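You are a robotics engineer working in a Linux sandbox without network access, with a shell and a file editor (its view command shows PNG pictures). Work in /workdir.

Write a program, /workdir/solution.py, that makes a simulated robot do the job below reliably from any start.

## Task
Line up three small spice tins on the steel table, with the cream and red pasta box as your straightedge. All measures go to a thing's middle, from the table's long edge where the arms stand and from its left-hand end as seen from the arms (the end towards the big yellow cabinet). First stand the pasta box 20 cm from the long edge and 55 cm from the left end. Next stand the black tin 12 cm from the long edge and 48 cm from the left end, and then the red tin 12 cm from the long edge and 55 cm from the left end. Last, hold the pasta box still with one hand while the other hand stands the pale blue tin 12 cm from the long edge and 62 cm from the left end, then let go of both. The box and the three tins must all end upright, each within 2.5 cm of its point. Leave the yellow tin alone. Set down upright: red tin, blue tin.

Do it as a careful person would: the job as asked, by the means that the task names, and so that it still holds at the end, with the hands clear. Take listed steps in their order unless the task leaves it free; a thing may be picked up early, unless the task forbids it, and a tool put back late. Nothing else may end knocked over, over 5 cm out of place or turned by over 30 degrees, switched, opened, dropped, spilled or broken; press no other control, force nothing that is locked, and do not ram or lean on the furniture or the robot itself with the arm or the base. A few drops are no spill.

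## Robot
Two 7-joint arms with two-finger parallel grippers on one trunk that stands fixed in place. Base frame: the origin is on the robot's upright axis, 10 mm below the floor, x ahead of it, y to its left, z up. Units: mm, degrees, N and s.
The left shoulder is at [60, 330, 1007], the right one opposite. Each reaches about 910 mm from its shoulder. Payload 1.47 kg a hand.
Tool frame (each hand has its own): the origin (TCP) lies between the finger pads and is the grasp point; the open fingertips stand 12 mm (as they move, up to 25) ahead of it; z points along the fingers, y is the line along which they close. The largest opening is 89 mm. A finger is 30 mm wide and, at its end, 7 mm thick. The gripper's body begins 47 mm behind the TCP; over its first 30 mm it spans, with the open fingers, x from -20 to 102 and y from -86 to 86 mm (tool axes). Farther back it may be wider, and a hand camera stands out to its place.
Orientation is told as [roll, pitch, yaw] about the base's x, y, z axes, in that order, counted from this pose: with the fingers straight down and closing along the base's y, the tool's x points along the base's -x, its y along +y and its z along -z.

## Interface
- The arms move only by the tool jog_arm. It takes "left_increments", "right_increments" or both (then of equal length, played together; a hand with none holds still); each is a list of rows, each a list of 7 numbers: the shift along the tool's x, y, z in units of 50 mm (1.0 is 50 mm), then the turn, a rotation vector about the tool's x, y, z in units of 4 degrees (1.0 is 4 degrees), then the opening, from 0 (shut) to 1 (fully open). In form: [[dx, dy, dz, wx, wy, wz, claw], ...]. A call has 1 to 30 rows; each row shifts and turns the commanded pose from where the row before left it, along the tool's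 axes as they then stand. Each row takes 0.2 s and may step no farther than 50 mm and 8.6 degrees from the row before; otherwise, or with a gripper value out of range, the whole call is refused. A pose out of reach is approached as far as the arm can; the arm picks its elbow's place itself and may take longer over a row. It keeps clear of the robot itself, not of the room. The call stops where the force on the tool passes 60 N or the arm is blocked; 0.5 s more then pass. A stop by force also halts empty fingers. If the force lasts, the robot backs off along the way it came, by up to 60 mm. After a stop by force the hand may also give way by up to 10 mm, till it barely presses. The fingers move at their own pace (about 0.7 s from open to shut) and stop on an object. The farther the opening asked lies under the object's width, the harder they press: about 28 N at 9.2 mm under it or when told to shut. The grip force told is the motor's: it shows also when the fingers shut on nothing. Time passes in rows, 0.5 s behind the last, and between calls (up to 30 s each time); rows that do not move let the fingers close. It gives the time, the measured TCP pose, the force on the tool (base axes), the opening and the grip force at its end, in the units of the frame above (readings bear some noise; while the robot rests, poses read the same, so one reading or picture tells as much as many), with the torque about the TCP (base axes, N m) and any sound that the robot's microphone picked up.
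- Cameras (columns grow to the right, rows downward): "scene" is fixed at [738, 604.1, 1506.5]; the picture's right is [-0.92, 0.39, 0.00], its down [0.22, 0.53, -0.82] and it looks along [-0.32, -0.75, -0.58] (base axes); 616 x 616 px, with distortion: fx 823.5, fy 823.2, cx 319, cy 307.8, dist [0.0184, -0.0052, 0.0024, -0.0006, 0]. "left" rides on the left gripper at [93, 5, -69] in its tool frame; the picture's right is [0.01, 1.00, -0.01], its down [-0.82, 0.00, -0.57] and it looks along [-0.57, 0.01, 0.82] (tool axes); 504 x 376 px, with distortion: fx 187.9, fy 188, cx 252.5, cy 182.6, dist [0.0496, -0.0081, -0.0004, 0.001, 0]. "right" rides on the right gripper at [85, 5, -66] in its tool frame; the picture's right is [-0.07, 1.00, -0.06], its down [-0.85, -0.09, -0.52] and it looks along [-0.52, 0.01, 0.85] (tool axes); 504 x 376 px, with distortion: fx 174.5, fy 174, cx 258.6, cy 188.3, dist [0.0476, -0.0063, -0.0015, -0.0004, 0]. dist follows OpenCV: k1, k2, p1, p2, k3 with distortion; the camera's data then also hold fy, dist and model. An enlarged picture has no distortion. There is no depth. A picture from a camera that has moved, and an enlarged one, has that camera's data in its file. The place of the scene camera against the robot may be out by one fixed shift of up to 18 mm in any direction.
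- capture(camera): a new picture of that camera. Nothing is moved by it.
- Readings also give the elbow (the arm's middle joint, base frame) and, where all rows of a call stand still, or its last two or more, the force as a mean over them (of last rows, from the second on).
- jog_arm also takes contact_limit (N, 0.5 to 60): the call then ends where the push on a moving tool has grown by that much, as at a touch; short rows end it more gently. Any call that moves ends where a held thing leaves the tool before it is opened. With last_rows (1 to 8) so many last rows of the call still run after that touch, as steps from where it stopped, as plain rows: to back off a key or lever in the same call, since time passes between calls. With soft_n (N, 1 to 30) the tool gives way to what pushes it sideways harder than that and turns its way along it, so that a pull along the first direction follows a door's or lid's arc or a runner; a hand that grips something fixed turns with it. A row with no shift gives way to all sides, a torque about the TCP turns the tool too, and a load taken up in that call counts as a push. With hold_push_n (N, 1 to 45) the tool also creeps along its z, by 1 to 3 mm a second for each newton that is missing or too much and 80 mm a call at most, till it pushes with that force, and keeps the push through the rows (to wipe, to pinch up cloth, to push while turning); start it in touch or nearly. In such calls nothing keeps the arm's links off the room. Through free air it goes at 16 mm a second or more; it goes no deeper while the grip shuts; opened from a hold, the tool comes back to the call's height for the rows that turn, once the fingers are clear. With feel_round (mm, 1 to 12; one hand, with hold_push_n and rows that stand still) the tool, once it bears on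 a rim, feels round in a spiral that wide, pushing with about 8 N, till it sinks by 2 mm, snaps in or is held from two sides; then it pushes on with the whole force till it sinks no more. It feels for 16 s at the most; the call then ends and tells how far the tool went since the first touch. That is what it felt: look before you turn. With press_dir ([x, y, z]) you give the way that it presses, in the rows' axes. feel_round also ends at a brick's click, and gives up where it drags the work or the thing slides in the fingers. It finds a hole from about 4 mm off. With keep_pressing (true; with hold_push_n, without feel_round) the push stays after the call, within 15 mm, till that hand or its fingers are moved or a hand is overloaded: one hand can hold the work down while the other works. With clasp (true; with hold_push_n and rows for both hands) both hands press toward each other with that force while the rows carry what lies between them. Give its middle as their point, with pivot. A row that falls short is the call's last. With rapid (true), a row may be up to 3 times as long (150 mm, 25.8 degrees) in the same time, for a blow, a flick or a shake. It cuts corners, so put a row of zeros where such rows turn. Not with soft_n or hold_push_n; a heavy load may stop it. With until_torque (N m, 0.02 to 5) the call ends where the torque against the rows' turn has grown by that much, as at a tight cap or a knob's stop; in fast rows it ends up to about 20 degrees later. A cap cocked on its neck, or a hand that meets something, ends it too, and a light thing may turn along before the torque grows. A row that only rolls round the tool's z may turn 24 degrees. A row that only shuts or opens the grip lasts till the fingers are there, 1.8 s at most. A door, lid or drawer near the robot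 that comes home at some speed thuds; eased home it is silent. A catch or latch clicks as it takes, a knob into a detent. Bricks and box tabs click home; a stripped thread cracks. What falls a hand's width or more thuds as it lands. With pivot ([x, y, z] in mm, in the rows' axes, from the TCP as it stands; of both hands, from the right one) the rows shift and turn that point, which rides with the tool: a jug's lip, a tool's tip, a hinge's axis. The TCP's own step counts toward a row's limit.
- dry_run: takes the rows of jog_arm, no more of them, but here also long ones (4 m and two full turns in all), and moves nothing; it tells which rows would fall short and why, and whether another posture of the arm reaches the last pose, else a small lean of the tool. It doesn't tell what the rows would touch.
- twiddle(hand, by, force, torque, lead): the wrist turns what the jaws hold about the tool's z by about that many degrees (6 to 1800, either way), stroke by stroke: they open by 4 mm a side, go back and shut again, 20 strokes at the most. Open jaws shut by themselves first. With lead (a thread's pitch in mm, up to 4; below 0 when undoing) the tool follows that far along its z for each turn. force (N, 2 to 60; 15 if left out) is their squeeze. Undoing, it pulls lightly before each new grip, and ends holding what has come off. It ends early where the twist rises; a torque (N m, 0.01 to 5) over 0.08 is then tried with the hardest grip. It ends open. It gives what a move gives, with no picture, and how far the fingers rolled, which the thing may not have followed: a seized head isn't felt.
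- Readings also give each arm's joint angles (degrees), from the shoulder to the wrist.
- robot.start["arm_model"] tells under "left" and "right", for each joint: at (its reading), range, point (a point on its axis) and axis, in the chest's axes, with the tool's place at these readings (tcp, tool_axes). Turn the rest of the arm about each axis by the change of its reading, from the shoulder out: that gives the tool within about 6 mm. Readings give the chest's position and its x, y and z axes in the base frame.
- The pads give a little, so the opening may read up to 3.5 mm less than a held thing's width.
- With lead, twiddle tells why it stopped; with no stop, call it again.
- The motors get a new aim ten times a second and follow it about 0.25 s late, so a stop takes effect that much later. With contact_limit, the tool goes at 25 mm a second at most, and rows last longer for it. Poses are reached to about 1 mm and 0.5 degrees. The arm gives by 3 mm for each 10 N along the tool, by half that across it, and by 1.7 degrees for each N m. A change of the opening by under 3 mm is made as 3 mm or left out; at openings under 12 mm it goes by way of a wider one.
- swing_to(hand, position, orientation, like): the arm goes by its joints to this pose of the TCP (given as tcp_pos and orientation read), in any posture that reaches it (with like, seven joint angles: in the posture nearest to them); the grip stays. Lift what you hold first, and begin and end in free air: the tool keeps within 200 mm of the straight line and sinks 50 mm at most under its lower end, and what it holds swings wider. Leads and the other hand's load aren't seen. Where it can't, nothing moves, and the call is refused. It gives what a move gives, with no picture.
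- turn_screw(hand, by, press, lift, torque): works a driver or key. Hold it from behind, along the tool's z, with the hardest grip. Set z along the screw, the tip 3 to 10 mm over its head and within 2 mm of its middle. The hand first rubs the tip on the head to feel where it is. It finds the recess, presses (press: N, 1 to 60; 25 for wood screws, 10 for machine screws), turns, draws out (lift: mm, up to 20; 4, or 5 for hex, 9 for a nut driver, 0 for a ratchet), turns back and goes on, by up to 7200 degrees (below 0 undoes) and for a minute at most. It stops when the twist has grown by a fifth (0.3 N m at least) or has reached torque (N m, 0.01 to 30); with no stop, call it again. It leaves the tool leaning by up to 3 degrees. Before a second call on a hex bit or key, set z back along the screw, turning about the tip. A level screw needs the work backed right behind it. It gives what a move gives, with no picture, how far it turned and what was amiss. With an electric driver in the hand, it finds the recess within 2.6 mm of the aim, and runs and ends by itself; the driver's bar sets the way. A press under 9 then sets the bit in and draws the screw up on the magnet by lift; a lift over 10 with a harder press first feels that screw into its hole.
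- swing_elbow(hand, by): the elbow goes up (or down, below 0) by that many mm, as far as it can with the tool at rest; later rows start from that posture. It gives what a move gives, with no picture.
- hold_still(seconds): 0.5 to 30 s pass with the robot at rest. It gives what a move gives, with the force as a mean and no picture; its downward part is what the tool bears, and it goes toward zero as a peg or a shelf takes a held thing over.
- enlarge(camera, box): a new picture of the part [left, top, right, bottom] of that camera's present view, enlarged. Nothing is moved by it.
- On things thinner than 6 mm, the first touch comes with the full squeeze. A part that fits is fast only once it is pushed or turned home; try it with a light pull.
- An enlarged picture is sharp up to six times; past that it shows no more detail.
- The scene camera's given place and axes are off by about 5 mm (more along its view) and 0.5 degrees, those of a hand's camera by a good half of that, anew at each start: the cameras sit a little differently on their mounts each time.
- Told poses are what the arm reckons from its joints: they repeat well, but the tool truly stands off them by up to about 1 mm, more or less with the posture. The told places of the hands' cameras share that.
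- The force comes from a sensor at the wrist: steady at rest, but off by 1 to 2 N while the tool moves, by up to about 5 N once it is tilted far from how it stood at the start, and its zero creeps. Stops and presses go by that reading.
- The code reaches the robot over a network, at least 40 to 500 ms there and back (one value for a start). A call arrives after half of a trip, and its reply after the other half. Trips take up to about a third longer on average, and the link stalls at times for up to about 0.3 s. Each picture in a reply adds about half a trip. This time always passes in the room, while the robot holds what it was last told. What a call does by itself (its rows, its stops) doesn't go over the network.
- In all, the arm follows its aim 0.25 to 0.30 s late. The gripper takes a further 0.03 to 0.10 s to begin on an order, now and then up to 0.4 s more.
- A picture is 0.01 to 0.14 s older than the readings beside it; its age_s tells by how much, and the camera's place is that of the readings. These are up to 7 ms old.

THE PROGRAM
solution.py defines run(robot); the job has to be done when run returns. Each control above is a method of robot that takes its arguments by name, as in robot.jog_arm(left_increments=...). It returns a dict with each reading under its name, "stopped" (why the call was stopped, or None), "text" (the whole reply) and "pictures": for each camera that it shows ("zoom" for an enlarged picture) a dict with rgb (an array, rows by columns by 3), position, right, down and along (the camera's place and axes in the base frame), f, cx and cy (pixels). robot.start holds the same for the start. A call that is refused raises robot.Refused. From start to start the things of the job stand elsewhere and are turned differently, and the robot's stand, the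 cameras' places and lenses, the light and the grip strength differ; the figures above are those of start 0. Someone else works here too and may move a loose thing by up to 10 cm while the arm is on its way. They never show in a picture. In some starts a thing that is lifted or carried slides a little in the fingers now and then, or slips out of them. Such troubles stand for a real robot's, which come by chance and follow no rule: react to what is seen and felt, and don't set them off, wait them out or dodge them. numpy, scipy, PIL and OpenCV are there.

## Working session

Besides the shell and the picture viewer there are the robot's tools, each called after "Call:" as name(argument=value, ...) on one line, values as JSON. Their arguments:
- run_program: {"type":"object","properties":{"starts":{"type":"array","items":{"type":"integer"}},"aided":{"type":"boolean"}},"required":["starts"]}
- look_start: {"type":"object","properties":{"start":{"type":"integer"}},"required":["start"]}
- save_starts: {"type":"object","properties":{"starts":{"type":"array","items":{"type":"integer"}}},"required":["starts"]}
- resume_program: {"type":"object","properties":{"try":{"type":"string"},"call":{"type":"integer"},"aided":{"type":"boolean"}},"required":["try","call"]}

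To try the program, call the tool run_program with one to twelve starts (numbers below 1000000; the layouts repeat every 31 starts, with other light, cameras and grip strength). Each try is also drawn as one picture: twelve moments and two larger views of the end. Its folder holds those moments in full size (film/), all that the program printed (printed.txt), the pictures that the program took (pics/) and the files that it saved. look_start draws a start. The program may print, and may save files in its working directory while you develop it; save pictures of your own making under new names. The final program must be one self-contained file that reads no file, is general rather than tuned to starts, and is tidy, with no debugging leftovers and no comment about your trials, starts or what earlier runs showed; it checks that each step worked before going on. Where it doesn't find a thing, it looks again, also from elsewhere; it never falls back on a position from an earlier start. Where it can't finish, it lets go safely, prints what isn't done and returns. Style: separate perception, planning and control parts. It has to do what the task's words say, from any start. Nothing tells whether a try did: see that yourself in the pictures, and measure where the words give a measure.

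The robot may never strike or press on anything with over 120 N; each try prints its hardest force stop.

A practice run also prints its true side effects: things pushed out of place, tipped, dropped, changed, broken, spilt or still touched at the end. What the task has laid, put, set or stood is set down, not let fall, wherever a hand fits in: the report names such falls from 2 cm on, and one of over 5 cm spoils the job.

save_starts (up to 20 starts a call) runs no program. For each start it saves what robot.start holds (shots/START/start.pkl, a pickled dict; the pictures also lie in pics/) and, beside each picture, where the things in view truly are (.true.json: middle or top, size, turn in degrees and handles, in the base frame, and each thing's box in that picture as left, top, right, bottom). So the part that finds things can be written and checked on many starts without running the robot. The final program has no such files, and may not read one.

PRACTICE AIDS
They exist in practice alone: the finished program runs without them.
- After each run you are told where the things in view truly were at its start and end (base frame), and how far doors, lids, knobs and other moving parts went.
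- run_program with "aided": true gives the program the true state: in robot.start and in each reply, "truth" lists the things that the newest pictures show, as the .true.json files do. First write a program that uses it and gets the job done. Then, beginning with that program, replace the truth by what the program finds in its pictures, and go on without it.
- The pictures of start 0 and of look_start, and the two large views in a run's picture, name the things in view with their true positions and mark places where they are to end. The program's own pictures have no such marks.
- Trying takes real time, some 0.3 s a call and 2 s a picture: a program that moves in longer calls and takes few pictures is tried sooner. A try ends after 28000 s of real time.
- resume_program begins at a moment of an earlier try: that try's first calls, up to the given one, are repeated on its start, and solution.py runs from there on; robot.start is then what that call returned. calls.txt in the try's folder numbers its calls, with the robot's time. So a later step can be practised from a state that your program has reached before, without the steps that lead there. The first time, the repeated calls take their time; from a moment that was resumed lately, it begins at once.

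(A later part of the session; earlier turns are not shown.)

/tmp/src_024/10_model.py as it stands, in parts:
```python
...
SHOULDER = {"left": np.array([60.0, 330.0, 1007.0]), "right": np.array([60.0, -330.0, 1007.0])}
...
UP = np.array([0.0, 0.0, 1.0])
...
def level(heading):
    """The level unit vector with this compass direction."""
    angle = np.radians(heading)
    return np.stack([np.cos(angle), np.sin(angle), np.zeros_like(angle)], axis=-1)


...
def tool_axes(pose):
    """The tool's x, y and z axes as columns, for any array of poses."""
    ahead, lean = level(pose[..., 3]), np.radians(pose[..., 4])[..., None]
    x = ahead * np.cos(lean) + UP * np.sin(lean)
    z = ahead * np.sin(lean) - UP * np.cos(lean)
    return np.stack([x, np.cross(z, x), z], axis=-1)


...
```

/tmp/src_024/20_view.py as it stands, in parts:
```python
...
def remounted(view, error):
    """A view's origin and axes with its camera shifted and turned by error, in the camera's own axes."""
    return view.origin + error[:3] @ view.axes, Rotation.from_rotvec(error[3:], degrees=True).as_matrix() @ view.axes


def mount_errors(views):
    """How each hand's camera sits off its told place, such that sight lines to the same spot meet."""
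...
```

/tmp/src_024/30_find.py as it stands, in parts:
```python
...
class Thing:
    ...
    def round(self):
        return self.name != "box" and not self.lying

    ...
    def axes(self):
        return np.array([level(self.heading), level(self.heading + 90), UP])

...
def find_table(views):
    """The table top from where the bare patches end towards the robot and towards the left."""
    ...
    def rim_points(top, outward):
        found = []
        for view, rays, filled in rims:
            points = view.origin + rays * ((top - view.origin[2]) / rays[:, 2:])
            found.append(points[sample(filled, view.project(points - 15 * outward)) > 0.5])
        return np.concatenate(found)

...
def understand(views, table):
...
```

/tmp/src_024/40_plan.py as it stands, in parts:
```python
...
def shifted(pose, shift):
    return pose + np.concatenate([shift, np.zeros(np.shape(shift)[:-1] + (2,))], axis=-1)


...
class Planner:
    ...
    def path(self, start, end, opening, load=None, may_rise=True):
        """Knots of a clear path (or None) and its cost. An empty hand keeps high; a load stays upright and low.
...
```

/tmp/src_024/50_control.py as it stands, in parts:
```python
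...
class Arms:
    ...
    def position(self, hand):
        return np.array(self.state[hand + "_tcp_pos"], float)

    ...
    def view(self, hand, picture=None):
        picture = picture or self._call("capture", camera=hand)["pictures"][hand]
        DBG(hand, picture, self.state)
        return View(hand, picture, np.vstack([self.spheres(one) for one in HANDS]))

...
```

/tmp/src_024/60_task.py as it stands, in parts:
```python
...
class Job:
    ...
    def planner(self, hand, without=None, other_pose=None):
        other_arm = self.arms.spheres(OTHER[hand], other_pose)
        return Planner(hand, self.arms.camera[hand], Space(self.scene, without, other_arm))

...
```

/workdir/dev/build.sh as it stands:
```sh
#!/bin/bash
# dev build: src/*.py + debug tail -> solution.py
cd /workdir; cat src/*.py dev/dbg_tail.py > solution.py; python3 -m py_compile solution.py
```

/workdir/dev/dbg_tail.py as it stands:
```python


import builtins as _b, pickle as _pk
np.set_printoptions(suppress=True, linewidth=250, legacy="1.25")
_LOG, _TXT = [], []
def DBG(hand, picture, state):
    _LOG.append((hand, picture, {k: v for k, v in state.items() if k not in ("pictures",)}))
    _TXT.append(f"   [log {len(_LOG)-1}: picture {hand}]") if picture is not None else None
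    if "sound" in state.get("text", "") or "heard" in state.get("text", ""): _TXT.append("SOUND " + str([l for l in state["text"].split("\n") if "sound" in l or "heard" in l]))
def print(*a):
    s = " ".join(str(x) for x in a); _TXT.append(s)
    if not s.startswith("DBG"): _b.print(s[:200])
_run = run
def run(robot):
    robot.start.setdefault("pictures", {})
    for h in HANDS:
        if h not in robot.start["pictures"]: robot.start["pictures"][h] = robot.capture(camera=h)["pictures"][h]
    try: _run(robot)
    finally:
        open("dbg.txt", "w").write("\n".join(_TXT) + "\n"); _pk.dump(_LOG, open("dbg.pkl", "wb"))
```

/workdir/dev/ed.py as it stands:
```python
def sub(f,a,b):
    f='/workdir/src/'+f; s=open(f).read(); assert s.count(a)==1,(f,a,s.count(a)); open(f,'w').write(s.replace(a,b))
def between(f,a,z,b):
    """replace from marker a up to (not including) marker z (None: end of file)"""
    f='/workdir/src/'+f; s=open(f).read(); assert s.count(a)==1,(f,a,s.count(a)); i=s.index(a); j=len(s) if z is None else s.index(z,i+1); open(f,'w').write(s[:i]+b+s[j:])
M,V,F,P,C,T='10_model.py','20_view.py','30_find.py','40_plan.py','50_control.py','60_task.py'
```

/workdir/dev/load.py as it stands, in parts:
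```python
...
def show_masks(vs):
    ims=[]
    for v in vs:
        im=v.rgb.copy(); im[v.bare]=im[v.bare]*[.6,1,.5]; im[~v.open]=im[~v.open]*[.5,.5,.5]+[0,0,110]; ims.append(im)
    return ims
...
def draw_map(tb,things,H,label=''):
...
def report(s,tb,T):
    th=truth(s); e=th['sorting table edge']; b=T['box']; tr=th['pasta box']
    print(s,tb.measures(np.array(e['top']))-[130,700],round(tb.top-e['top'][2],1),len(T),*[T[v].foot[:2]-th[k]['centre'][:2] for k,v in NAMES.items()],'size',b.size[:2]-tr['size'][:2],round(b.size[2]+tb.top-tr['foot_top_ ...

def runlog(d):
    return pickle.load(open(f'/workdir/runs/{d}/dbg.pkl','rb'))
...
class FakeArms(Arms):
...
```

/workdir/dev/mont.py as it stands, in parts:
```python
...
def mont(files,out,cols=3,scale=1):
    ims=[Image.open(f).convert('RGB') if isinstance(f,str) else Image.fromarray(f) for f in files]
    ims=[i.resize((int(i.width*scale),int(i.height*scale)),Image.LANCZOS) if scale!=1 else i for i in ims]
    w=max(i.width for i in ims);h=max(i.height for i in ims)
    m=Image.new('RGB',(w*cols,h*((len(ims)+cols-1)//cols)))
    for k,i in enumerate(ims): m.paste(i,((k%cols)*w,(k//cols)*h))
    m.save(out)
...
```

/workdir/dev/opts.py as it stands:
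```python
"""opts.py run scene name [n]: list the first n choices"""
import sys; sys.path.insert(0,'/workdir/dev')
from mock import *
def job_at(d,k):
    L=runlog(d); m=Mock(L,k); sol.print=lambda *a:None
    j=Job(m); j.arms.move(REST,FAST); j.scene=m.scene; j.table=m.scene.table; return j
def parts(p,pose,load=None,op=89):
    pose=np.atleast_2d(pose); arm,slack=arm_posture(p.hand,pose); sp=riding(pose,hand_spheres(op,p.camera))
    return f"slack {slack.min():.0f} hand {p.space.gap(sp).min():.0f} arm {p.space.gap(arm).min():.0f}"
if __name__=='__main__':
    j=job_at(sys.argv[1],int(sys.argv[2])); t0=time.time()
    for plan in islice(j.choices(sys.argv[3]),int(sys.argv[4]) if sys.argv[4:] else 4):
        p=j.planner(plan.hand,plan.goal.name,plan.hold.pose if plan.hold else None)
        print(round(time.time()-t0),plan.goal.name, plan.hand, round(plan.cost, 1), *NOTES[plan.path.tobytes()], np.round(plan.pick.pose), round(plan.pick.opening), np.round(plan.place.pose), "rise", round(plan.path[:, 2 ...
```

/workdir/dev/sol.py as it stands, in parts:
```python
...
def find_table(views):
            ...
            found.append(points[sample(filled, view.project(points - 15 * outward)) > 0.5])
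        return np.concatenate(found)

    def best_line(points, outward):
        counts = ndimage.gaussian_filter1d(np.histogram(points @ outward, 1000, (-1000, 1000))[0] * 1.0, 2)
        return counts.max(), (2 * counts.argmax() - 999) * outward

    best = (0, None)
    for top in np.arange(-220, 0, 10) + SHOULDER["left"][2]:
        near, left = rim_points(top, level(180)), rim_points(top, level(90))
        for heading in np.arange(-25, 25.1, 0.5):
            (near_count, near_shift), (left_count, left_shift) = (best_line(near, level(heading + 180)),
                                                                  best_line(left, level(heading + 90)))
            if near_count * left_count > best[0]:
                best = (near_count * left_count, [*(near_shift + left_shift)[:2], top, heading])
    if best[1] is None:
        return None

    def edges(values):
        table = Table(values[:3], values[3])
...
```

```bash
cd /workdir && sed -n 175,470p src/30_find.py
```

```text
    pixels = view.project(grid)
    seen = ndimage.binary_erosion(sample(view.open, pixels) > 0.99, iterations=2).astype(np.float32)
    direction = edge_directions(sample(view.colour, pixels)) * seen
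    span = np.arange(-int(30 / cell), int(30 / cell) + 1) * cell
    offset = span[:, None] + 1j * span
    part = np.abs(offset) / (TIN_DIAMETER / 2)
    rings = np.exp(-0.5 * ((part - 0.97) / 0.08) ** 2) + np.exp(-0.5 * ((part - 0.55) / 0.08) ** 2)
    rings /= rings.sum()
    likeness = signal.fftconvolve(direction, rings * np.exp(-2j * np.angle(offset)), "same").real
    return likeness, signal.fftconvolve(seen, rings, "same")


def find_lid(views, near, reach):
    """The likeliest lid's middle within reach of a point and at its height, with its likeness."""
    span = np.arange(-reach - 32, reach + 32.1)
    grid = near + np.stack(np.broadcast_arrays(span[:, None], span, 0.0), axis=-1)
    likeness, seen = np.sum([lid_likeness(view, grid, 1.0) for view in views], axis=0)
    likeness = np.where(norm(grid - near) <= reach, likeness / np.maximum(seen, 0.8), -1)
    return grid.reshape(-1, 3)[likeness.argmax()], likeness.max()


def colour_name(colour):
    if colour is None:
        return None
    lightness, redness, yellowness = colour
    if redness > 0.2 and redness > 0.7 * yellowness:
        return "red"
    if lightness + 2 * yellowness < -0.45 and lightness < -0.82:
        return "black"
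    if yellowness > 0.25:
        return "yellow"
    return "blue" if yellowness + redness < 0.08 and lightness > -0.82 else None


def usual_colour(views, patch, others):
    """The median colour of the points patch(view) where nothing hides them; None if too few show."""
    colours = []
    for view in views:
        points = patch(view).reshape(-1, 3)
        shown = view.sees(points) & ~np.any([other.hides(view.origin, points) for other in others], axis=0)
        colours.extend(sample(view.colour, view.project(points))[shown])
    return np.median(colours, axis=0) if len(colours) > 20 else None


def has_steel_lid(views, tin, others):
    lid = tin.foot + TIN_HEIGHT * UP + level(np.arange(0, 360, 30.0)) * TIN_DIAMETER / 6
    colour = usual_colour(views, lambda view: lid, others)
    return colour is not None and norm(colour[1:]) < 0.1 and colour[0] > -0.65


def wall_colour(views, tin, others):
    def below_label(view):
        sight = unit(view.origin - tin.foot)
        heights = np.linspace(0.12, 0.55, round(12 * norm(sight[:2]))) * TIN_HEIGHT
        return tin.foot + level(bearing(sight) + np.linspace(-55, 55, 15)) * TIN_DIAMETER / 2 + heights[:, None, None] * UP

    return usual_colour(views, below_label, others)


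def find_tins(views, table, others):
    """The standing tins by name, from the lids on which several views agree."""
    cell = 2.0
    grid = table_grid(table, cell) + TIN_HEIGHT * UP
    each = np.array([blur(cv2.dilate(lid_likeness(view, grid, cell)[0], disc(1)), 0.8) for view in views])
    likeness = np.sort(each, axis=0)[-4:].mean(axis=0)
    peaks = (likeness == cv2.dilate(likeness, disc(20))) & (likeness > 0.31)
    found = []
    for at in sorted(zip(*np.nonzero(peaks)), key=lambda at: -likeness[at]):
        showing = [view for view, one in zip(views, each) if one[at] > 0.22]
        tin = Thing("tin", find_lid(showing, grid[at], reach=4)[0] - TIN_HEIGHT * UP, TIN_SIZE)
        if has_steel_lid(showing, tin, others):
            found.append((tin, showing))
    tins = {}
    for tin, showing in found:
        name = colour_name(wall_colour(showing, tin, others + [other for other, _ in found if other is not tin]))
        if name and name not in tins:
            tins[name] = replace(tin, name=name)
        else: print("DBG odd tin", name, np.round(tin.foot), len(showing))
    return tins


def creaminess(view):
    """From 0 to 1: how much each pixel is like the box's bright cream top, which may be burnt out to white."""
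    lightness, redness, yellowness = np.moveaxis(blur(view.colour, 0.7), -1, 0)
    cream = np.minimum.reduce([(lightness + 0.2) / 0.2, yellowness / 0.1, (0.32 - yellowness) / 0.1,
                               (0.18 - np.abs(redness)) / 0.08])
    return np.clip(cream, blur(view.burnt_out & ~view.bare, 0.7), 1)


def cream_tops(views, table, height):
    """Box-sized cream rectangles at this height on which the views agree, each with how well they do."""
    cell = 3.0
    grid = table_grid(table, cell) + height * UP
    cream = seen = 0
    for view in views:
        pixels = view.project(grid)
        cream = cream + sample(view.open & (creaminess(view) > 0.5), pixels)
        seen = seen + sample(view.open & ~(view.burnt_out & view.bare), pixels)
    share = cream / np.maximum(seen, min(2, len(views)))
    labels, count = ndimage.label(morph(share > 0.55, cv2.MORPH_OPEN, 3))
    for label in range(1, count + 1):
        patch = labels == label
        centre, (length, width), heading = cv2.minAreaRect(grid[patch][:, :2].astype(np.float32))
        if length < width:
            length, width, heading = width, length, heading + 90
        if 100 < length < 160 and 38 < width < 72:
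            yield (share[patch] ** 3).sum(), Thing("box", np.array([*centre, table.top]),
                                                  np.array([length + cell, width + cell, height]), heading)


def refine_box(views, box, size_slack):
    """The box with the edges of its top fitted to the views, and the share of them that fit."""
    def as_box(values):
        return Thing("box", np.array([*values[:2], box.foot[2]]), values[3:], values[2])

    long, short = np.linspace(-0.9, 0.9, 14), np.linspace(-0.75, 0.75, 6)
    places = [[a, b, 1] for b in (-1, 1) for a in long] + [[a, b, 1] for a in (-1, 1) for b in short]
    outward = np.trunc(places) * [1, 1, 0]

    def edges(values):
        trial = as_box(values)
        return trial.middle + places * trial.size / 2 @ trial.axes, outward @ trial.axes

    values, share = fit_edges(views, edges, [*box.foot[:2], box.heading, *box.size], creaminess, (10, 5),
                              np.array([20, 20, 10] + [size_slack] * 3))
    return as_box(values), share


def has_red_band(views, box):
    red = []
    for side, outward in ((0, box.axes[0]), (0, -box.axes[0]), (1, box.axes[1]), (1, -box.axes[1])):
        row = np.linspace(-0.45, 0.45, 12)[:, None] * box.size[1 - side] * box.axes[1 - side]
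        band = box.foot + outward * box.size[side] / 2 + row + np.linspace(0.1, 0.35, 8)[:, None, None] * box.size[2] * UP
        for view in views:
            if unit(view.origin - box.middle) @ outward > 0.3:
                red.extend(sample(view.colour[..., 1], view.project(band))[view.sees(band)] > 0.22)
    return np.sum(red) >= 0.15 * len(red)


def find_box(views, table):
    """The standing pasta box: a cream top over sides with a red band."""
    tops = [top for height in range(160, 225, 8) for top in cream_tops(views, table, height)]
    for _, box in sorted(tops, key=lambda top: -top[0]):
        box, share = refine_box(views, box, 10)
        if share > 0.5 and 155 < box.size[2] < 225 and has_red_band(views, box):
            return box
    return None


HEIGHT_CELL, TALLEST, SMALLEST_FOOTPRINT = 5.0, 330.0, 1250.0
THIN_RIM_HEIGHT = 150.0  # up to here a crate may have rims too thin to be made out


def surface_evidence(views, points):
    """For each point: whether enough views show it, and whether they do so in one colour, unlike empty air."""
    colours = np.ma.array([sample(view.colour, view.project(points)) for view in views])
    colours[~np.array([view.sees(points) for view in views])] = np.ma.masked
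    usual = np.ma.median(colours, axis=0)
    allowed = np.array([0.2, 0.09, 0.09]) + 0.25 * np.abs(usual)
    second_worst, worst = np.sort((np.abs(colours - usual) / allowed).filled(0).max(axis=-1), axis=0)[-2:]
    count = colours[..., 0].count(axis=0)
    return count >= 3, np.where(count >= 5, second_worst, worst) < 1


def unexplained(view, things):
    """The mask of what is neither the robot, nor bare table, nor one of the given things."""
    known = [morph(view.bare, cv2.MORPH_DILATE, 1)] + [view.outline(thing.corners(grown=8)) for thing in things]
    return view.open & ~np.any(known, axis=0)


def footprints(views, table, things):
    """The cells of the work area on which something else than the given things may stand."""
    grid = table_grid(table, HEIGHT_CELL)
    clear = sum(view.sees_table(grid) for view in views)
    covered = sum(sample(unexplained(view, things), view.project(grid)) > 0.5 for view in views)
    on_table = (table.measures(grid) > 8).all(axis=-1)
    taken = morph(morph(on_table & (covered > 1.5 * clear), cv2.MORPH_OPEN, 1), cv2.MORPH_CLOSE, 2)
    unseen = on_table & (covered + clear == 0)
    for thing in things:
        taken &= thing.distance(grid) > 6
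        unseen &= thing.distance(grid) > 25
    labels, _ = ndimage.label(morph(taken, cv2.MORPH_OPEN, 3) | morph(unseen, cv2.MORPH_OPEN, 3))
    return (labels > 0) & (np.bincount(labels.ravel())[labels] * HEIGHT_CELL ** 2 > SMALLEST_FOOTPRINT)


def carved_heights(views, table, taken):
    """How high something may stand on each taken cell.

    A sight line that ends on bare table is free, and so is all above it. Two views have to agree.
    What is left is cut down to the highest point nearby that may be a surface, unless the views end there.
    """
    levels = np.arange(0, TALLEST + 1, HEIGHT_CELL)
    columns = table_grid(table, HEIGHT_CELL)[taken][:, None] + levels[:, None] * UP
    lowest = [np.where(view.sees_table(columns), levels, TALLEST).min(axis=1) for view in views]
    heights = np.zeros(taken.shape)
    heights[taken] = np.maximum(np.sort(lowest, axis=0)[1], TIN_HEIGHT)
    shown, alike = np.zeros((2, *taken.shape, len(levels)), bool)
    shown[taken], alike[taken] = surface_evidence(views, columns)
    surface = ndimage.binary_opening(shown & alike & (levels <= heights[..., None]), np.ones((3, 3, 1)))
    tops = (surface * levels).max(axis=-1)
    tops[taken & (tops >= (shown * levels).max(axis=-1) - 15)] = TALLEST
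    heights = np.minimum(heights, np.maximum(cv2.dilate(tops, disc(9)) + HEIGHT_CELL, THIN_RIM_HEIGHT))
    return ndimage.grey_opening(ndimage.grey_closing(heights, 3), 3)


def white_tops(views, table, things):
    """The height of white top faces over each cell. They give away cartons whose sides blend into the table."""
    levels = np.arange(100, TALLEST - 50, 2 * HEIGHT_CELL)
    points = table_grid(table, HEIGHT_CELL)[:, :, None] + levels[:, None] * UP
    white = other = 0
    for view in views:
        colour, strange, pixels = blur(view.colour, 1.0), unexplained(view, things), view.project(points)
        mask = strange & (colour[..., 0] > -0.2) & (norm(colour[..., 1:]) < 0.12)
        white = white + sample(mask, pixels)
        other = other + sample((strange | view.bare) & ~mask, pixels)
    faces = ndimage.binary_opening((white > 3) & (white > 3 * other), np.ones((6, 6, 1)))
    return cv2.dilate((faces * levels).max(axis=-1), disc(2))


def height_map(views, table, things):
    """How high anything but the given things may stand on each cell of the work area."""
    return np.maximum(carved_heights(views, table, footprints(views, table, things)), white_tops(views, table, things))


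def facing_wall(view, middle, axis, lengthwise, turns):
    """Points on a lying tin's wall, by their part of its length from the middle and their angle from the camera."""
    front, angle = across(view.origin - middle, axis), np.radians(turns)[..., None]
    outward = np.cos(angle) * front + np.sin(angle) * np.cross(axis, front)
    return middle + lengthwise[..., None] * TIN_HEIGHT * axis + outward * TIN_DIAMETER / 2


def outline_likeness(views, middles, headings):
    """How well the rims and sides of a lying tin show, for each of these middles with its heading."""
    rims = [(end, turn, 0, 1) for end in (-0.47, 0.47) for turn in np.linspace(-66, 66, 5)]
    sides = [(part, turn, 0.01, 0) for turn in (-90, 90) for part in np.linspace(-0.36, 0.36, 5)]
    parts, turns, part_steps, turn_steps = np.transpose(rims + sides)
    likeness = seen = 0
    for view in views:
        pixels, onward = (view.project(facing_wall(view, middles[:, None], level(headings)[:, None], *places))
                          for places in ((parts, turns), (parts + part_steps, turns + turn_steps)))
        edges = edge_directions(view.colour)
        edge = sample(np.dstack([edges.real, edges.imag]), pixels) @ [1, 1j]
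        shown = sample(view.open, pixels) > 0.99
        likeness = likeness + (shown * (edge * (unit(onward - pixels) @ [1, 1j]) ** 2).real).mean(axis=1)
        seen = seen + shown.mean(axis=1)
    return likeness / np.maximum(seen, 4)


def lying_shapes(views, table, others):
    """The lying tins that would best explain the small blobs on the table, with no regard to colour."""
    grid = table_grid(table, 4.0) + TIN_DIAMETER / 2 * UP
    covered = sum(sample(unexplained(view, others), view.project(grid)) for view in views)
    blobs = (covered > 1.5 + 2 * sum(view.sees_table(grid) for view in views)) & (table.measures(grid) > 0).all(axis=-1)
    inside = morph(blobs, cv2.MORPH_ERODE, 3) & (blur(blobs, 10) < 0.75)
    poses = np.array([[*middle, heading] for middle in grid[inside] for heading in range(0, 180, 15)]).reshape(-1, 4)
    promise = outline_likeness(views, poses[:, :3], poses[:, 3]) - 0.5 * np.repeat(blur(blobs, 10)[inside], 12)
    nudges = np.array(list(product(range(-4, 5), range(-4, 5), [0], range(-10, 11, 2))))
    for _ in range(min(len(poses), 8)):
        near = poses[promise.argmax()] + nudges
        promise[norm(poses[:, :3] - near.mean(axis=0)[:3]) < 35] = -np.inf
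        likeness = outline_likeness(views, near[:, :3], near[:, 3])
        x, y, _, heading = near[likeness.argmax()]
        if likeness.max() > 0.36:
            yield Thing("tin", np.array([x, y, table.top]), TIN_SIZE[::-1], heading, lying=True)


def has_steel_ends(views, tin, others):
    def end_face(view):
        facing = unit(view.origin - tin.middle) @ tin.axes[0]
        ring = level(np.linspace(0, 360, 24 if abs(facing) > 0.25 else 1))[:, :2] @ tin.axes[1:] * TIN_DIAMETER / 5
        return tin.middle + np.sign(facing) * TIN_HEIGHT / 2 * tin.axes[0] + ring

    colour = usual_colour(views, end_face, others)
    return colour is not None and norm(colour[1:]) < 0.15 and -1.05 < colour[0] < -0.3


def find_lying_tins(views, table, others):
    """The tins that lie on their sides, by name. The label is paler towards the lid than towards the bottom."""
    def zone_colour(tin, towards):
        parts, turns = np.meshgrid(towards * np.linspace(0.05, 0.25, 6), np.linspace(-50, 50, 11))
        return usual_colour(views, lambda view: facing_wall(view, tin.middle, tin.axes[0], parts, turns), others)

    tins = {}
    for tin in lying_shapes(views, table, others):
        upper, lower = zone_colour(tin, 1), zone_colour(tin, -1)
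        if upper is None or lower is None or not has_steel_ends(views, tin, others):
            continue
        if (upper - lower) @ [1, 0, -3] < 0:
            upper, lower, tin = lower, upper, replace(tin, heading=tin.heading + 180)
        # A wall that faces up is better lit than an upright one.
        name = colour_name(lower - [0.3, 0, 0])
        if name and upper[0] > -0.5:
            tins.setdefault(name, replace(tin, name=name))
    return tins
```

```bash
cd /workdir && dev/build.sh && python3 - <<'EOF'
import pickle,numpy as np
d=pickle.load(open('shots/27/start.pkl','rb'))
for h in ('left','right'):
    print(h,d[h+'_tcp_pos'],d[h+'_orientation'],d[h+'_joint angles'],d['arm_model'][h]['range'])
print(d['chest position'],d['chest axes'])
EOF
```

```text
left [320.4, -1.3, 1239.4] [0.0, 0.0, -0.1] [41.6, -1.1, 10.0, 72.0, 0.2, 109.1, -128.4] [[-175.0, 175.0], [-116.0, 118.0], [-175.0, 175.0], [-3.0, 181.0], [-175.0, 175.0], [-95.0, 178.0], [-175.0, 175.0]]
right [396.9, -527.6, 1166.2] [0.0, 0.0, 0.0] [-66.4, -16.3, 28.7, 98.4, 7.8, 95.9, 142.2] [[-175.0, 175.0], [-116.0, 118.0], [-175.0, 175.0], [-3.0, 181.0], [-175.0, 175.0], [-95.0, 178.0], [-175.0, 175.0]]
[0.2, -0.0, 1007.1] [[1.0, -0.0004, 0.0], [0.0004, 1.0, 0.0], [0.0, 0.0, 1.0]]
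```

Call:
run_program(starts=[58,59])

```text
start 58: the program ran to its end; ended at 93 s after 68 calls; force stops 0; side effects: none; picture: runs/026_start58/film.png
truly, at the start (base frame, mm): pasta box middle [684.0, -466.0, 987.0], turned 41.0 degrees; sorting table edge top [209.0, -597.0, 899.0], turned 41.0 degrees; pepper tin middle [567.0, -318.0, 930.0], turned -116.0 degrees; chilli powder tin middle [443.0, -397.0, 930.0], turned 111.0 degrees; aniseed tin middle [273.0, -605.0, 930.0], turned 45.0 degrees; pine nut tin middle [569.0, -662.0, 930.0], turned 41.0 degrees; potato middle [446.0, -833.0, 928.0], turned -80.0 degrees; potato middle [564.0, -792.0, 936.0], turned 120.0 degrees; potato middle [324.0, -871.0, 936.0], turned -136.0 degrees
truly, at the end (base frame, mm): pasta box middle [684.0, -466.0, 987.0], turned 41.0 degrees; sorting table edge top [209.0, -597.0, 899.0], turned 41.0 degrees; pepper tin middle [567.0, -318.0, 930.0], turned -116.0 degrees; chilli powder tin middle [443.0, -397.0, 930.0], turned 111.0 degrees; aniseed tin middle [273.0, -605.0, 930.0], turned 45.0 degrees
Looking again: the table's edges were not found
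Looking again: the table's edges were not found
Looking again: the table's edges were not found
Looking again: the table's edges were not found
Not done: the pasta box was not seen standing at its place.
Not done: the black tin was not seen standing at its place.
Not done: the red tin was not seen standing at its place.
Not done: the pale blue tin was not seen standing at its place.

start 59: the program ran to its end; ended at 740 s after 378 calls; force stops 0; side effects: none; picture: runs/026_start59/film.png
truly, at the start (base frame, mm): pasta box middle [810.0, 213.0, 1000.0], turned 90.0 degrees; sorting table edge top [631.0, -199.0, 898.0], turned 90.0 degrees; pepper tin middle [583.0, 263.0, 929.0], turned -79.0 degrees; chilli powder tin middle [567.0, 125.0, 929.0], turned 169.0 degrees; aniseed tin middle [724.0, -299.0, 929.0], turned 44.0 degrees
truly, at the end (base frame, mm): pasta box middle [695.0, -52.0, 1000.0], turned 91.0 degrees; sorting table edge top [631.0, -199.0, 898.0], turned 90.0 degrees; pepper tin middle [618.0, 19.0, 929.0], turned -102.0 degrees; chilli powder tin middle [619.0, -50.0, 929.0], turned 140.0 degrees; aniseed tin middle [621.0, -117.0, 929.0], turned 43.0 degrees
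Looking again: the pasta box was held up on its way and set down
Looking again: the pale blue tin is not where it was
```

Call:
run_program(starts=[28,90,121])

```text
start 28: the program ran to its end; ended at 180 s after 67 calls; force stops 0; side effects: none; picture: runs/027_start28/film.png
truly, at the start (base frame, mm): pasta box middle [810.0, 213.0, 1000.0], turned 90.0 degrees; sorting table edge top [631.0, -199.0, 898.0], turned 90.0 degrees; pepper tin middle [583.0, 263.0, 929.0], turned -79.0 degrees; chilli powder tin middle [567.0, 125.0, 929.0], turned 169.0 degrees; aniseed tin middle [724.0, -299.0, 929.0], turned 44.0 degrees
truly, at the end (base frame, mm): pasta box middle [810.0, 213.0, 1000.0], turned 90.0 degrees; sorting table edge top [631.0, -199.0, 898.0], turned 90.0 degrees; pepper tin middle [583.0, 263.0, 929.0], turned -79.0 degrees; chilli powder tin middle [567.0, 125.0, 929.0], turned 169.0 degrees; aniseed tin middle [724.0, -299.0, 929.0], turned 44.0 degrees
Looking again: no way was found to move the pasta box
Looking again: no way was found to move the pasta box
Looking again: no way was found to move the pasta box
Looking again: no way was found to move the pasta box
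Not done: the pasta box was not seen standing at its place.
Not done: the black tin was not seen standing at its place.
Not done: the red tin was not seen standing at its place.
Not done: the pale blue tin was not seen standing at its place.

start 90: the program ran to its end; ended at 184 s after 68 calls; force stops 0; side effects: none; picture: runs/027_start90/film.png
truly, at the start (base frame, mm): pasta box middle [810.0, 213.0, 1000.0], turned 90.0 degrees; sorting table edge top [631.0, -199.0, 898.0], turned 90.0 degrees; pepper tin middle [583.0, 263.0, 929.0], turned -79.0 degrees; chilli powder tin middle [567.0, 125.0, 929.0], turned 169.0 degrees; aniseed tin middle [724.0, -299.0, 929.0], turned 44.0 degrees
truly, at the end (base frame, mm): pasta box middle [810.0, 213.0, 1000.0], turned 90.0 degrees; sorting table edge top [631.0, -199.0, 898.0], turned 90.0 degrees; pepper tin middle [583.0, 263.0, 929.0], turned -79.0 degrees; chilli powder tin middle [567.0, 125.0, 929.0], turned 169.0 degrees; aniseed tin middle [724.0, -299.0, 929.0], turned 44.0 degrees
Looking again: no way was found to move the pasta box
Looking again: no way was found to move the pasta box
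Looking again: no way was found to move the pasta box
Looking again: no way was found to move the pasta box
Not done: the pasta box was not seen standing at its place.
Not done: the black tin was not seen standing at its place.
Not done: the red tin was not seen standing at its place.
Not done: the pale blue tin was not seen standing at its place.

start 121: the program ran to its end; ended at 991 s after 404 calls; force stops 0; side effects: none; picture: runs/027_start121/film.png
truly, at the start (base frame, mm): pasta box middle [810.0, 213.0, 1000.0], turned 90.0 degrees; sorting table edge top [631.0, -199.0, 898.0], turned 90.0 degrees; pepper tin middle [583.0, 263.0, 929.0], turned -79.0 degrees; chilli powder tin middle [567.0, 125.0, 929.0], turned 169.0 degrees; aniseed tin middle [724.0, -299.0, 929.0], turned 44.0 degrees
truly, at the end (base frame, mm): pasta box middle [700.0, -48.0, 1000.0], turned -90.0 degrees; sorting table edge top [631.0, -199.0, 898.0], turned 90.0 degrees; pepper tin middle [621.0, 18.0, 929.0], turned -118.0 degrees; chilli powder tin middle [622.0, -51.0, 929.0], turned 139.0 degrees; aniseed tin middle [617.0, -125.0, 929.0], turned 60.0 degrees
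Looking again: no way was found to move the pasta box
Looking again: the pasta box is not where it was
Looking again: no way was found to move the pasta box
Looking again: the pasta box is not where it was
```

```bash
cd /workdir && for d in runs/026_start59 runs/027_*; do echo == $d; grep "DBG plan\|dry\|refused\|DBG scene" $d/dbg.txt | sed 's/  */ /g' | cut -c1-260 | head -12; done; cat dev/maps.py dev/mont.py
```

```text
== runs/026_start59
DBG scene [494.4 499. 898.8] 0.39 box [807. 213.] [140. 60. 201.] 90 yellow [885. 32.] black [581. 263.] blue [ 722. -300.] red [565. 125.] done set()
DBG plan box right 75.5 TURN -12 skew -30 [ 9.5 4. 54.1] offset 48 depth 60 [ 805. 162. 1040. 60. 88.] 89 [ 795. 164. 1040. 48. 88.] rise 0
DBG scene [494.4 499. 898.8] 0.39 box [809. 213.] [140. 59. 201.] 78 blue [ 722. -300.] black [581. 263.] yellow [885. 32.] red [565. 125.] done set()
DBG plan box left 22.5 TURN -24 skew -27 [4.8 0.5 8.6] offset 48 depth 60 [ 797. 163. 1040. 51. 84.] 89 [ 777. 173. 1040. 27. 84.] rise 0
DBG scene [494.4 499. 898.8] 0.39 box [807. 212.] [139. 60. 202.] 55 black [581. 263.] yellow [885. 33.] blue [ 722. -300.] red [565. 125.] done set()
DBG plan box right 9.4 [8. 3. 0.9 1.4] offset 38 depth 48 [ 783. 178. 1053. 55. 88.] 89 [ 698. -91. 1053. 90. 88.] rise 30
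DBG scene [494.4 499. 898.8] 0.39 box [721. 22.] [141. 60. 202.] 85 yellow [886. 33.] black [581. 263.] blue [ 722. -300.] red [565. 125.] done set()
DBG plan box right 5.4 [5.1 0.9 1. 0.3] offset 34 depth 38 [ 718. -16. 1063. 85. 88.] 89 [ 698. -87. 1063. 90. 88.] rise 30
DBG scene [494.4 499. 898.8] 0.39 box [696. -52.] [141. 60. 202.] 91 yellow [886. 33.] black [581. 263.] blue [ 722. -300.] red [565. 125.] done {'box'}
DBG plan black left 5.0 [3.4 0.4 2.6 1.6] offset 0 depth 29 [580. 261. 935. 52. 23.] 89 [616. 19. 935. 30. 23.] rise 30
DBG scene [494.4 499. 898.8] 0.39 box [696. -52.] [141. 60. 202.] 91 yellow [886. 33.] black [616. 18.] blue [ 722. -300.] red [565. 125.] done {'black', 'box'}
DBG plan red left 10.6 [9. 0.5 6.9 1.6] offset 0 depth 29 [ 564. 124. 935. -105. -25.] 89 [ 617. -51. 935. -135. -25.] rise 30
== runs/027_start121
DBG scene [497.9 497.8 894.3] 0.28 box [809. 211.] [140. 59. 200.] 90 yellow [887. 31.] red [567. 124.] blue [ 724. -300.] black [584. 261.] done set()
DBG scene [497.9 497.8 894.3] 0.28 box [809. 211.] [140. 59. 201.] 90 yellow [887. 31.] black [583. 262.] red [567. 125.] blue [ 723. -299.] done set()
DBG plan box right 75.2 TURN -12 skew -30 [ 9.3 3.9 54.1] offset 48 depth 60 [ 807. 160. 1035. 60. 88.] 89 [ 796. 162. 1035. 48. 88.] rise 0
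DBG scene [497.9 497.8 894.3] 0.28 box [810. 211.] [139. 59. 200.] 90 yellow [887. 31.] red [567. 124.] blue [ 724. -300.] black [584. 261.] done set()
DBG scene [497.9 497.8 894.3] 0.28 box [808. 212.] [140. 59. 201.] 90 yellow [887. 31.] black [582. 261.] blue [ 723. -300.] red [567. 124.] done set()
DBG plan box right 75.4 TURN -12 skew -30 [ 9.4 4. 54.1] offset 48 depth 60 [ 807. 161. 1036. 60. 88.] 89 [ 796. 162. 1036. 48. 88.] rise 0
DBG scene [497.9 497.8 894.3] 0.28 box [807. 216.] [140. 59. 200.] 78 yellow [886. 30.] red [567. 125.] black [584. 261.] blue [ 723. -300.] done set()
DBG plan box left 21.8 TURN -24 skew -27 [4.4 0.5 8.3] offset 48 depth 60 [ 794. 166. 1035. 51. 84.] 89 [ 775. 176. 1035. 27. 84.] rise 0
DBG scene [497.9 497.8 894.3] 0.28 box [806. 216.] [140. 59. 200.] 78 yellow [887. 31.] red [568. 124.] black [584. 261.] blue [ 724. -300.] done set()
DBG plan box left 21.9 TURN -24 skew -27 [4.4 0.5 8.4] offset 48 depth 60 [ 794. 166. 1035. 51. 84.] 89 [ 775. 176. 1035. 27. 84.] rise 0
DBG scene [497.9 497.8 894.3] 0.28 box [822. 211.] [139. 59. 200.] 44 yellow [887. 31.] red [567. 124.] black [583. 261.] blue [ 724. -300.] done set()
DBG plan box left 15.5 [11.1 2.3 2.7 4.5] offset 38 depth 30 [ 792. 183. 1067. 44. 60.] 89 [ 700. -10. 1067. -90. 60.] rise 30
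== runs/027_start28
DBG scene [498.1 499.9 897.2] 0.33 box [810. 214.] [139. 58. 201.] 90 yellow [889. 33.] blue [ 725. -299.] red [568. 126.] black [584. 263.] done set()
DBG scene [498.1 499.9 897.2] 0.33 box [810. 213.] [139. 58. 202.] 90 yellow [889. 32.] red [568. 126.] black [583. 263.] blue [ 725. -299.] done set()
DBG scene [498.1 499.9 897.2] 0.33 box [810. 213.] [140. 58. 201.] 90 yellow [889. 32.] red [568. 126.] blue [ 725. -299.] black [584. 263.] done set()
DBG scene [498.1 499.9 897.2] 0.33 box [811. 214.] [140. 59. 201.] 90 yellow [888. 32.] blue [ 725. -299.] red [567. 126.] black [584. 262.] done set()
== runs/027_start90
DBG scene [496.7 498.5 900.2] 0.51 box [809. 214.] [137. 57. 202.] 90 yellow [887. 32.] blue [ 726. -300.] black [583. 261.] red [567. 124.] done set()
DBG scene [496.7 498.5 900.2] 0.51 box [809. 214.] [137. 56. 202.] 91 yellow [889. 33.] blue [ 726. -299.] black [583. 262.] red [568. 125.] done set()
DBG scene [496.7 498.5 900.2] 0.51 box [809. 213.] [136. 56. 202.] 91 yellow [888. 33.] black [584. 261.] red [567. 124.] blue [ 726. -300.] done set()
DBG scene [496.7 498.5 900.2] 0.51 box [810. 213.] [137. 56. 202.] 91 yellow [888. 32.] blue [ 726. -299.] red [567. 125.] black [584. 261.] done set()
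import sys; sys.path.insert(0,'/workdir/dev')
from load import *
sol.print=lambda *a:None
def check(s,sc):
    out=[]; g=table_grid(sc.table,5)
    for n,t in truth(s).items():
        if 'foot_top_z' not in t or n in NAMES or 'pine' in n or 'centre' not in t: continue
        m=sc.table.measures(np.array(t['centre']))
        if not(0<m[0]<490 and 0<m[1]<1040): continue
        near=norm(g[...,:2]-t['centre'][:2])<12
        out.append(f"{n[:10]} {t['foot_top_z'][1]-sc.table.top:.0f}/{sc.heights[near].max():.0f}")
    return '; '.join(out)
ims=[]
for a in sys.argv[1:]:
    if a.isdigit():
        s=int(a); vs=old_views(s); mo=mount_errors(start_views(s)+vs)
        for v in vs: v.origin,v.axes=remounted(v,mo[v.hand])
        sc=understand(vs,find_table(vs))
    else:
        d,_,k=a.partition(':'); k=int(k or 0); s=int(d.split('start')[1])
        L=runlog(d); sc,st=run_scenes(L)[k]; vs=survey_views(L,k); t0=time.time(); sc.heights=height_map(vs,sc.table,sc.things.values())
    c=check(s,sc)
    if c: print(a,c)
    ims.append(draw_map(sc.table,sc.things.values(),sc.heights,a))
mont(ims,'/workdir/dev/m0.png',3 if len(ims)>4 else 2,0.85)
import sys
from PIL import Image
def mont(files,out,cols=3,scale=1):
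    ims=[Image.open(f).convert('RGB') if isinstance(f,str) else Image.fromarray(f) for f in files]
    ims=[i.resize((int(i.width*scale),int(i.height*scale)),Image.LANCZOS) if scale!=1 else i for i in ims]
    w=max(i.width for i in ims);h=max(i.height for i in ims)
    m=Image.new('RGB',(w*cols,h*((len(ims)+cols-1)//cols)))
    for k,i in enumerate(ims): m.paste(i,((k%cols)*w,(k//cols)*h))
    m.save(out)
if __name__=='__main__':
    mont(sys.argv[4:],sys.argv[1],int(sys.argv[2]),float(sys.argv[3]))
```

```bash
cd /workdir/dev && python3 maps.py 027_start28 027_start90 026_start59 027_start121 && cat > far.py <<'EOF'
from opts import *
j=job_at(sys.argv[1],0); box=j.scene.things['box']
for hand,side in (('left',-90),('left',90),('right',90)):
    p=j.planner(hand,'box')
    for skew in (0,10,20,30,45,60,90):
        sk=skew*(1 if side<0 else -1); s=f'{hand} side {side} skew {sk}:'
        for lean,depth in ((88,60),(88,22),(72,22),(54,22)):
            pads=box.foot-48*level(side)+(box.size[2]-depth)*UP; pose=np.array([*pads,side+sk,lean]); pose=shifted(pose,-4*tool_axes(pose)[:,2])
            s+=f' | l{lean} d{depth} '+parts(p,pose)
        print(s)
EOF
python3 far.py 027_start28
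```

```text
left side -90 skew 0: | l88 d60 slack -52 hand -44 arm -43 | l88 d22 slack -55 hand -44 arm -43 | l72 d22 slack -62 hand -44 arm -48 | l54 d22 slack -72 hand -41 arm -62
left side -90 skew 10: | l88 d60 slack -7 hand -48 arm -33 | l88 d22 slack -10 hand -48 arm -32 | l72 d22 slack -20 hand -48 arm -39 | l54 d22 slack -36 hand -44 arm -48
left side -90 skew 20: | l88 d60 slack 30 hand -48 arm -14 | l88 d22 slack 27 hand -48 arm -13 | l72 d22 slack 17 hand -48 arm -21 | l54 d22 slack -1 hand -44 arm -34
left side -90 skew 30: | l88 d60 slack 59 hand -47 arm 11 | l88 d22 slack 58 hand -47 arm 12 | l72 d22 slack 50 hand -44 arm 8 | l54 d22 slack 27 hand -42 arm -5
left side -90 skew 45: | l88 d60 slack 43 hand -7 arm 53 | l88 d22 slack 42 hand -7 arm 54 | l72 d22 slack 33 hand -4 arm 51 | l54 d22 slack 34 hand -0 arm 40
left side -90 skew 60: | l88 d60 slack 29 hand 15 arm 90 | l88 d22 slack 26 hand 15 arm 95 | l72 d22 slack 13 hand 19 arm 95 | l54 d22 slack 16 hand 30 arm 83
left side -90 skew 90: | l88 d60 slack -9 hand 36 arm 79 | l88 d22 slack -5 hand 37 arm 98 | l72 d22 slack -13 hand 39 arm 98 | l54 d22 slack -3 hand 42 arm 98
left side 90 skew 0: | l88 d60 slack -145 hand 46 arm 62 | l88 d22 slack -148 hand 56 arm 78 | l72 d22 slack -151 hand 68 arm 98 | l54 d22 slack -150 hand 81 arm 98
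left side 90 skew -10: | l88 d60 slack -100 hand 50 arm 64 | l88 d22 slack -103 hand 60 arm 84 | l72 d22 slack -109 hand 71 arm 98 | l54 d22 slack -113 hand 87 arm 98
left side 90 skew -20: | l88 d60 slack -55 hand 61 arm 62 | l88 d22 slack -58 hand 69 arm 83 | l72 d22 slack -66 hand 79 arm 98 | l54 d22 slack -77 hand 89 arm 98
left side 90 skew -30: | l88 d60 slack -10 hand 74 arm 61 | l88 d22 slack -13 hand 83 arm 83 | l72 d22 slack -23 hand 90 arm 98 | l54 d22 slack -41 hand 91 arm 98
left side 90 skew -45: | l88 d60 slack 44 hand 85 arm 74 | l88 d22 slack 41 hand 95 arm 98 | l72 d22 slack 30 hand 97 arm 98 | l54 d22 slack 8 hand 97 arm 98
left side 90 skew -60: | l88 d60 slack 45 hand 67 arm 67 | l88 d22 slack 44 hand 99 arm 98 | l72 d22 slack 36 hand 107 arm 98 | l54 d22 slack 38 hand 105 arm 98
left side 90 skew -90: | l88 d60 slack 18 hand 48 arm 80 | l88 d22 slack 14 hand 85 arm 98 | l72 d22 slack -4 hand 114 arm 98 | l54 d22 slack 4 hand 114 arm 98
right side 90 skew 0: | l88 d60 slack -71 hand 46 arm 98 | l88 d22 slack -73 hand 56 arm 98 | l72 d22 slack -85 hand 68 arm 98 | l54 d22 slack -110 hand 81 arm 98
right side 90 skew -10: | l88 d60 slack -37 hand 50 arm 98 | l88 d22 slack -40 hand 60 arm 98 | l72 d22 slack -53 hand 71 arm 98 | l54 d22 slack -82 hand 87 arm 98
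right side 90 skew -20: | l88 d60 slack -12 hand 61 arm 98 | l88 d22 slack -15 hand 69 arm 98 | l72 d22 slack -27 hand 79 arm 98 | l54 d22 slack -59 hand 89 arm 98
right side 90 skew -30: | l88 d60 slack 1 hand 74 arm 98 | l88 d22 slack 0 hand 83 arm 98 | l72 d22 slack -9 hand 90 arm 98 | l54 d22 slack -41 hand 91 arm 98
right side 90 skew -45: | l88 d60 slack -2 hand 85 arm 87 | l88 d22 slack -4 hand 95 arm 98 | l72 d22 slack 1 hand 97 arm 98 | l54 d22 slack -25 hand 97 arm 98
right side 90 skew -60: | l88 d60 slack -13 hand 67 arm 98 | l88 d22 slack -13 hand 99 arm 98 | l72 d22 slack -8 hand 107 arm 98 | l54 d22 slack -21 hand 105 arm 98
right side 90 skew -90: | l88 d60 slack -6 hand 48 arm 39 | l88 d22 slack -9 hand 85 arm 71 | l72 d22 slack -21 hand 114 arm 98 | l54 d22 slack -52 hand 114 arm 98
```

View /workdir/dev/m0.png

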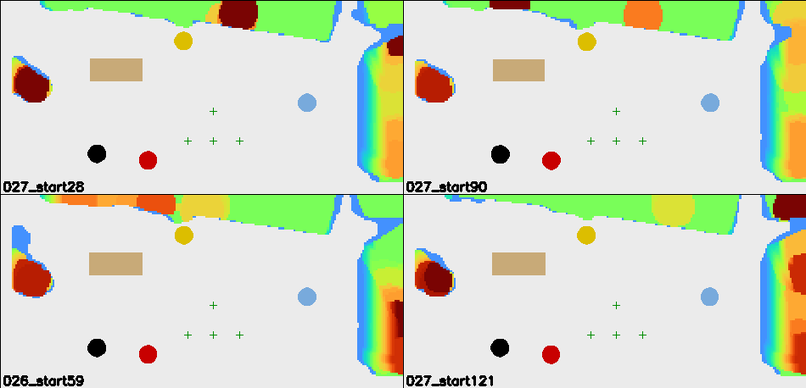

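```bash
cd /workdir && cat > /tmp/e3.py <<'EOF'
import sys; sys.path.insert(0,'/workdir/dev')
from ed import *
sub(F,'''    for top in np.arange(-220, 0, 10) + SHOULDER["left"][2]:
        near, left = rim_points(top, level(180)), rim_points(top, level(90))
        for heading in np.arange(-25, 25.1, 0.5):
''','''    for top, roughly in product(np.arange(-220, 0, 10) + SHOULDER["left"][2], (-50, 0, 50)):
        near, left = rim_points(top, level(roughly + 180)), rim_points(top, level(roughly + 90))
        for heading in roughly + np.arange(-25, 25, 0.5):
''')
EOF
python3 /tmp/e3.py; cd dev; cat > t58.py <<'EOF'
from load import *
L=runlog('026_start58'); pics=[e for e in L if e[1] is not None]; print(len(pics))
a=FakeArms(None); a.state=pics[0][2]
a.camera={h:(p['position']-a.position(h))@a.axes(h) for h,p,_ in pics[:2]}
def V(e): a.state=e[2]; return a.view(e[0],e[1])
first=[V(e) for e in pics[:2]]; ims=[]; mo=None
for k in range(4):
    vs=[V(e) for e in pics[2+10*k:12+10*k]]
    mo=mo or mount_errors(first+vs)
    for v in vs: v.origin,v.axes=remounted(v,mo[v.hand])
    if k==0: mont(show_masks(vs[0::2]+vs[1::2]),'m1.png',5,0.62); print(mo)
    t0=time.time(); tb=find_table(vs); print(tb,round(time.time()-t0,1))
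    if tb:
        sc=understand(vs,tb); ims.append(draw_map(tb,sc.things.values(),sc.heights,k))
        try: report(58,tb,sc.things)
        except Exception as e: print('missing',e,list(sc.things))
if ims: mont(ims,'m0.png',2,0.85)
EOF
python3 t58.py
```

```text
42
{'left': array([ 0.6,  3.9, -3.4, -0. ,  0.1,  0.2]), 'right': array([ 6.7,  1.6, -5.5, -0.1,  0.1,  0.1])}
Table(corner=array([652.7, -45.1, 898.6]), heading=np.float64(-49.30302110234726)) 1.4
58 [-0.9 -3.7] -0.4 5 [-1.9 -6.6] [-2.3 -7.3] [-2.1 -4.9] [-1.8 -6.3] size [-0.8  0.8] 0.8 0.0
Table(corner=array([651.4, -44.8, 899. ]), heading=np.float64(-49.13967209051267)) 1.4
58 [-1.8 -4.2] 0.0 5 [-2.7 -4.8] [-2.1 -6. ] [-2.  -5.9] [-3.  -7.7] size [-0.6 -0.3] 2.1 0.2
Table(corner=array([652.8, -45.5, 897.7]), heading=np.float64(-49.096819780529316)) 1.4
58 [-3.8 -3.4] -1.3 5 [-0.8 -6.5] [-0.8 -7.3] [-1.2 -5.7] [ -4.2 -10.3] size [-1.3  0.1] 0.3 0.1
Table(corner=array([652.6, -45.3, 899. ]), heading=np.float64(-49.248545104229734)) 1.3
58 [-1.7 -3.9] 0.0 5 [-1.4 -5.7] [-1.8 -5.9] [-1.4 -5. ] [-1.6 -5.1] size [-1.5 -0. ] 1.7 -0.5
```

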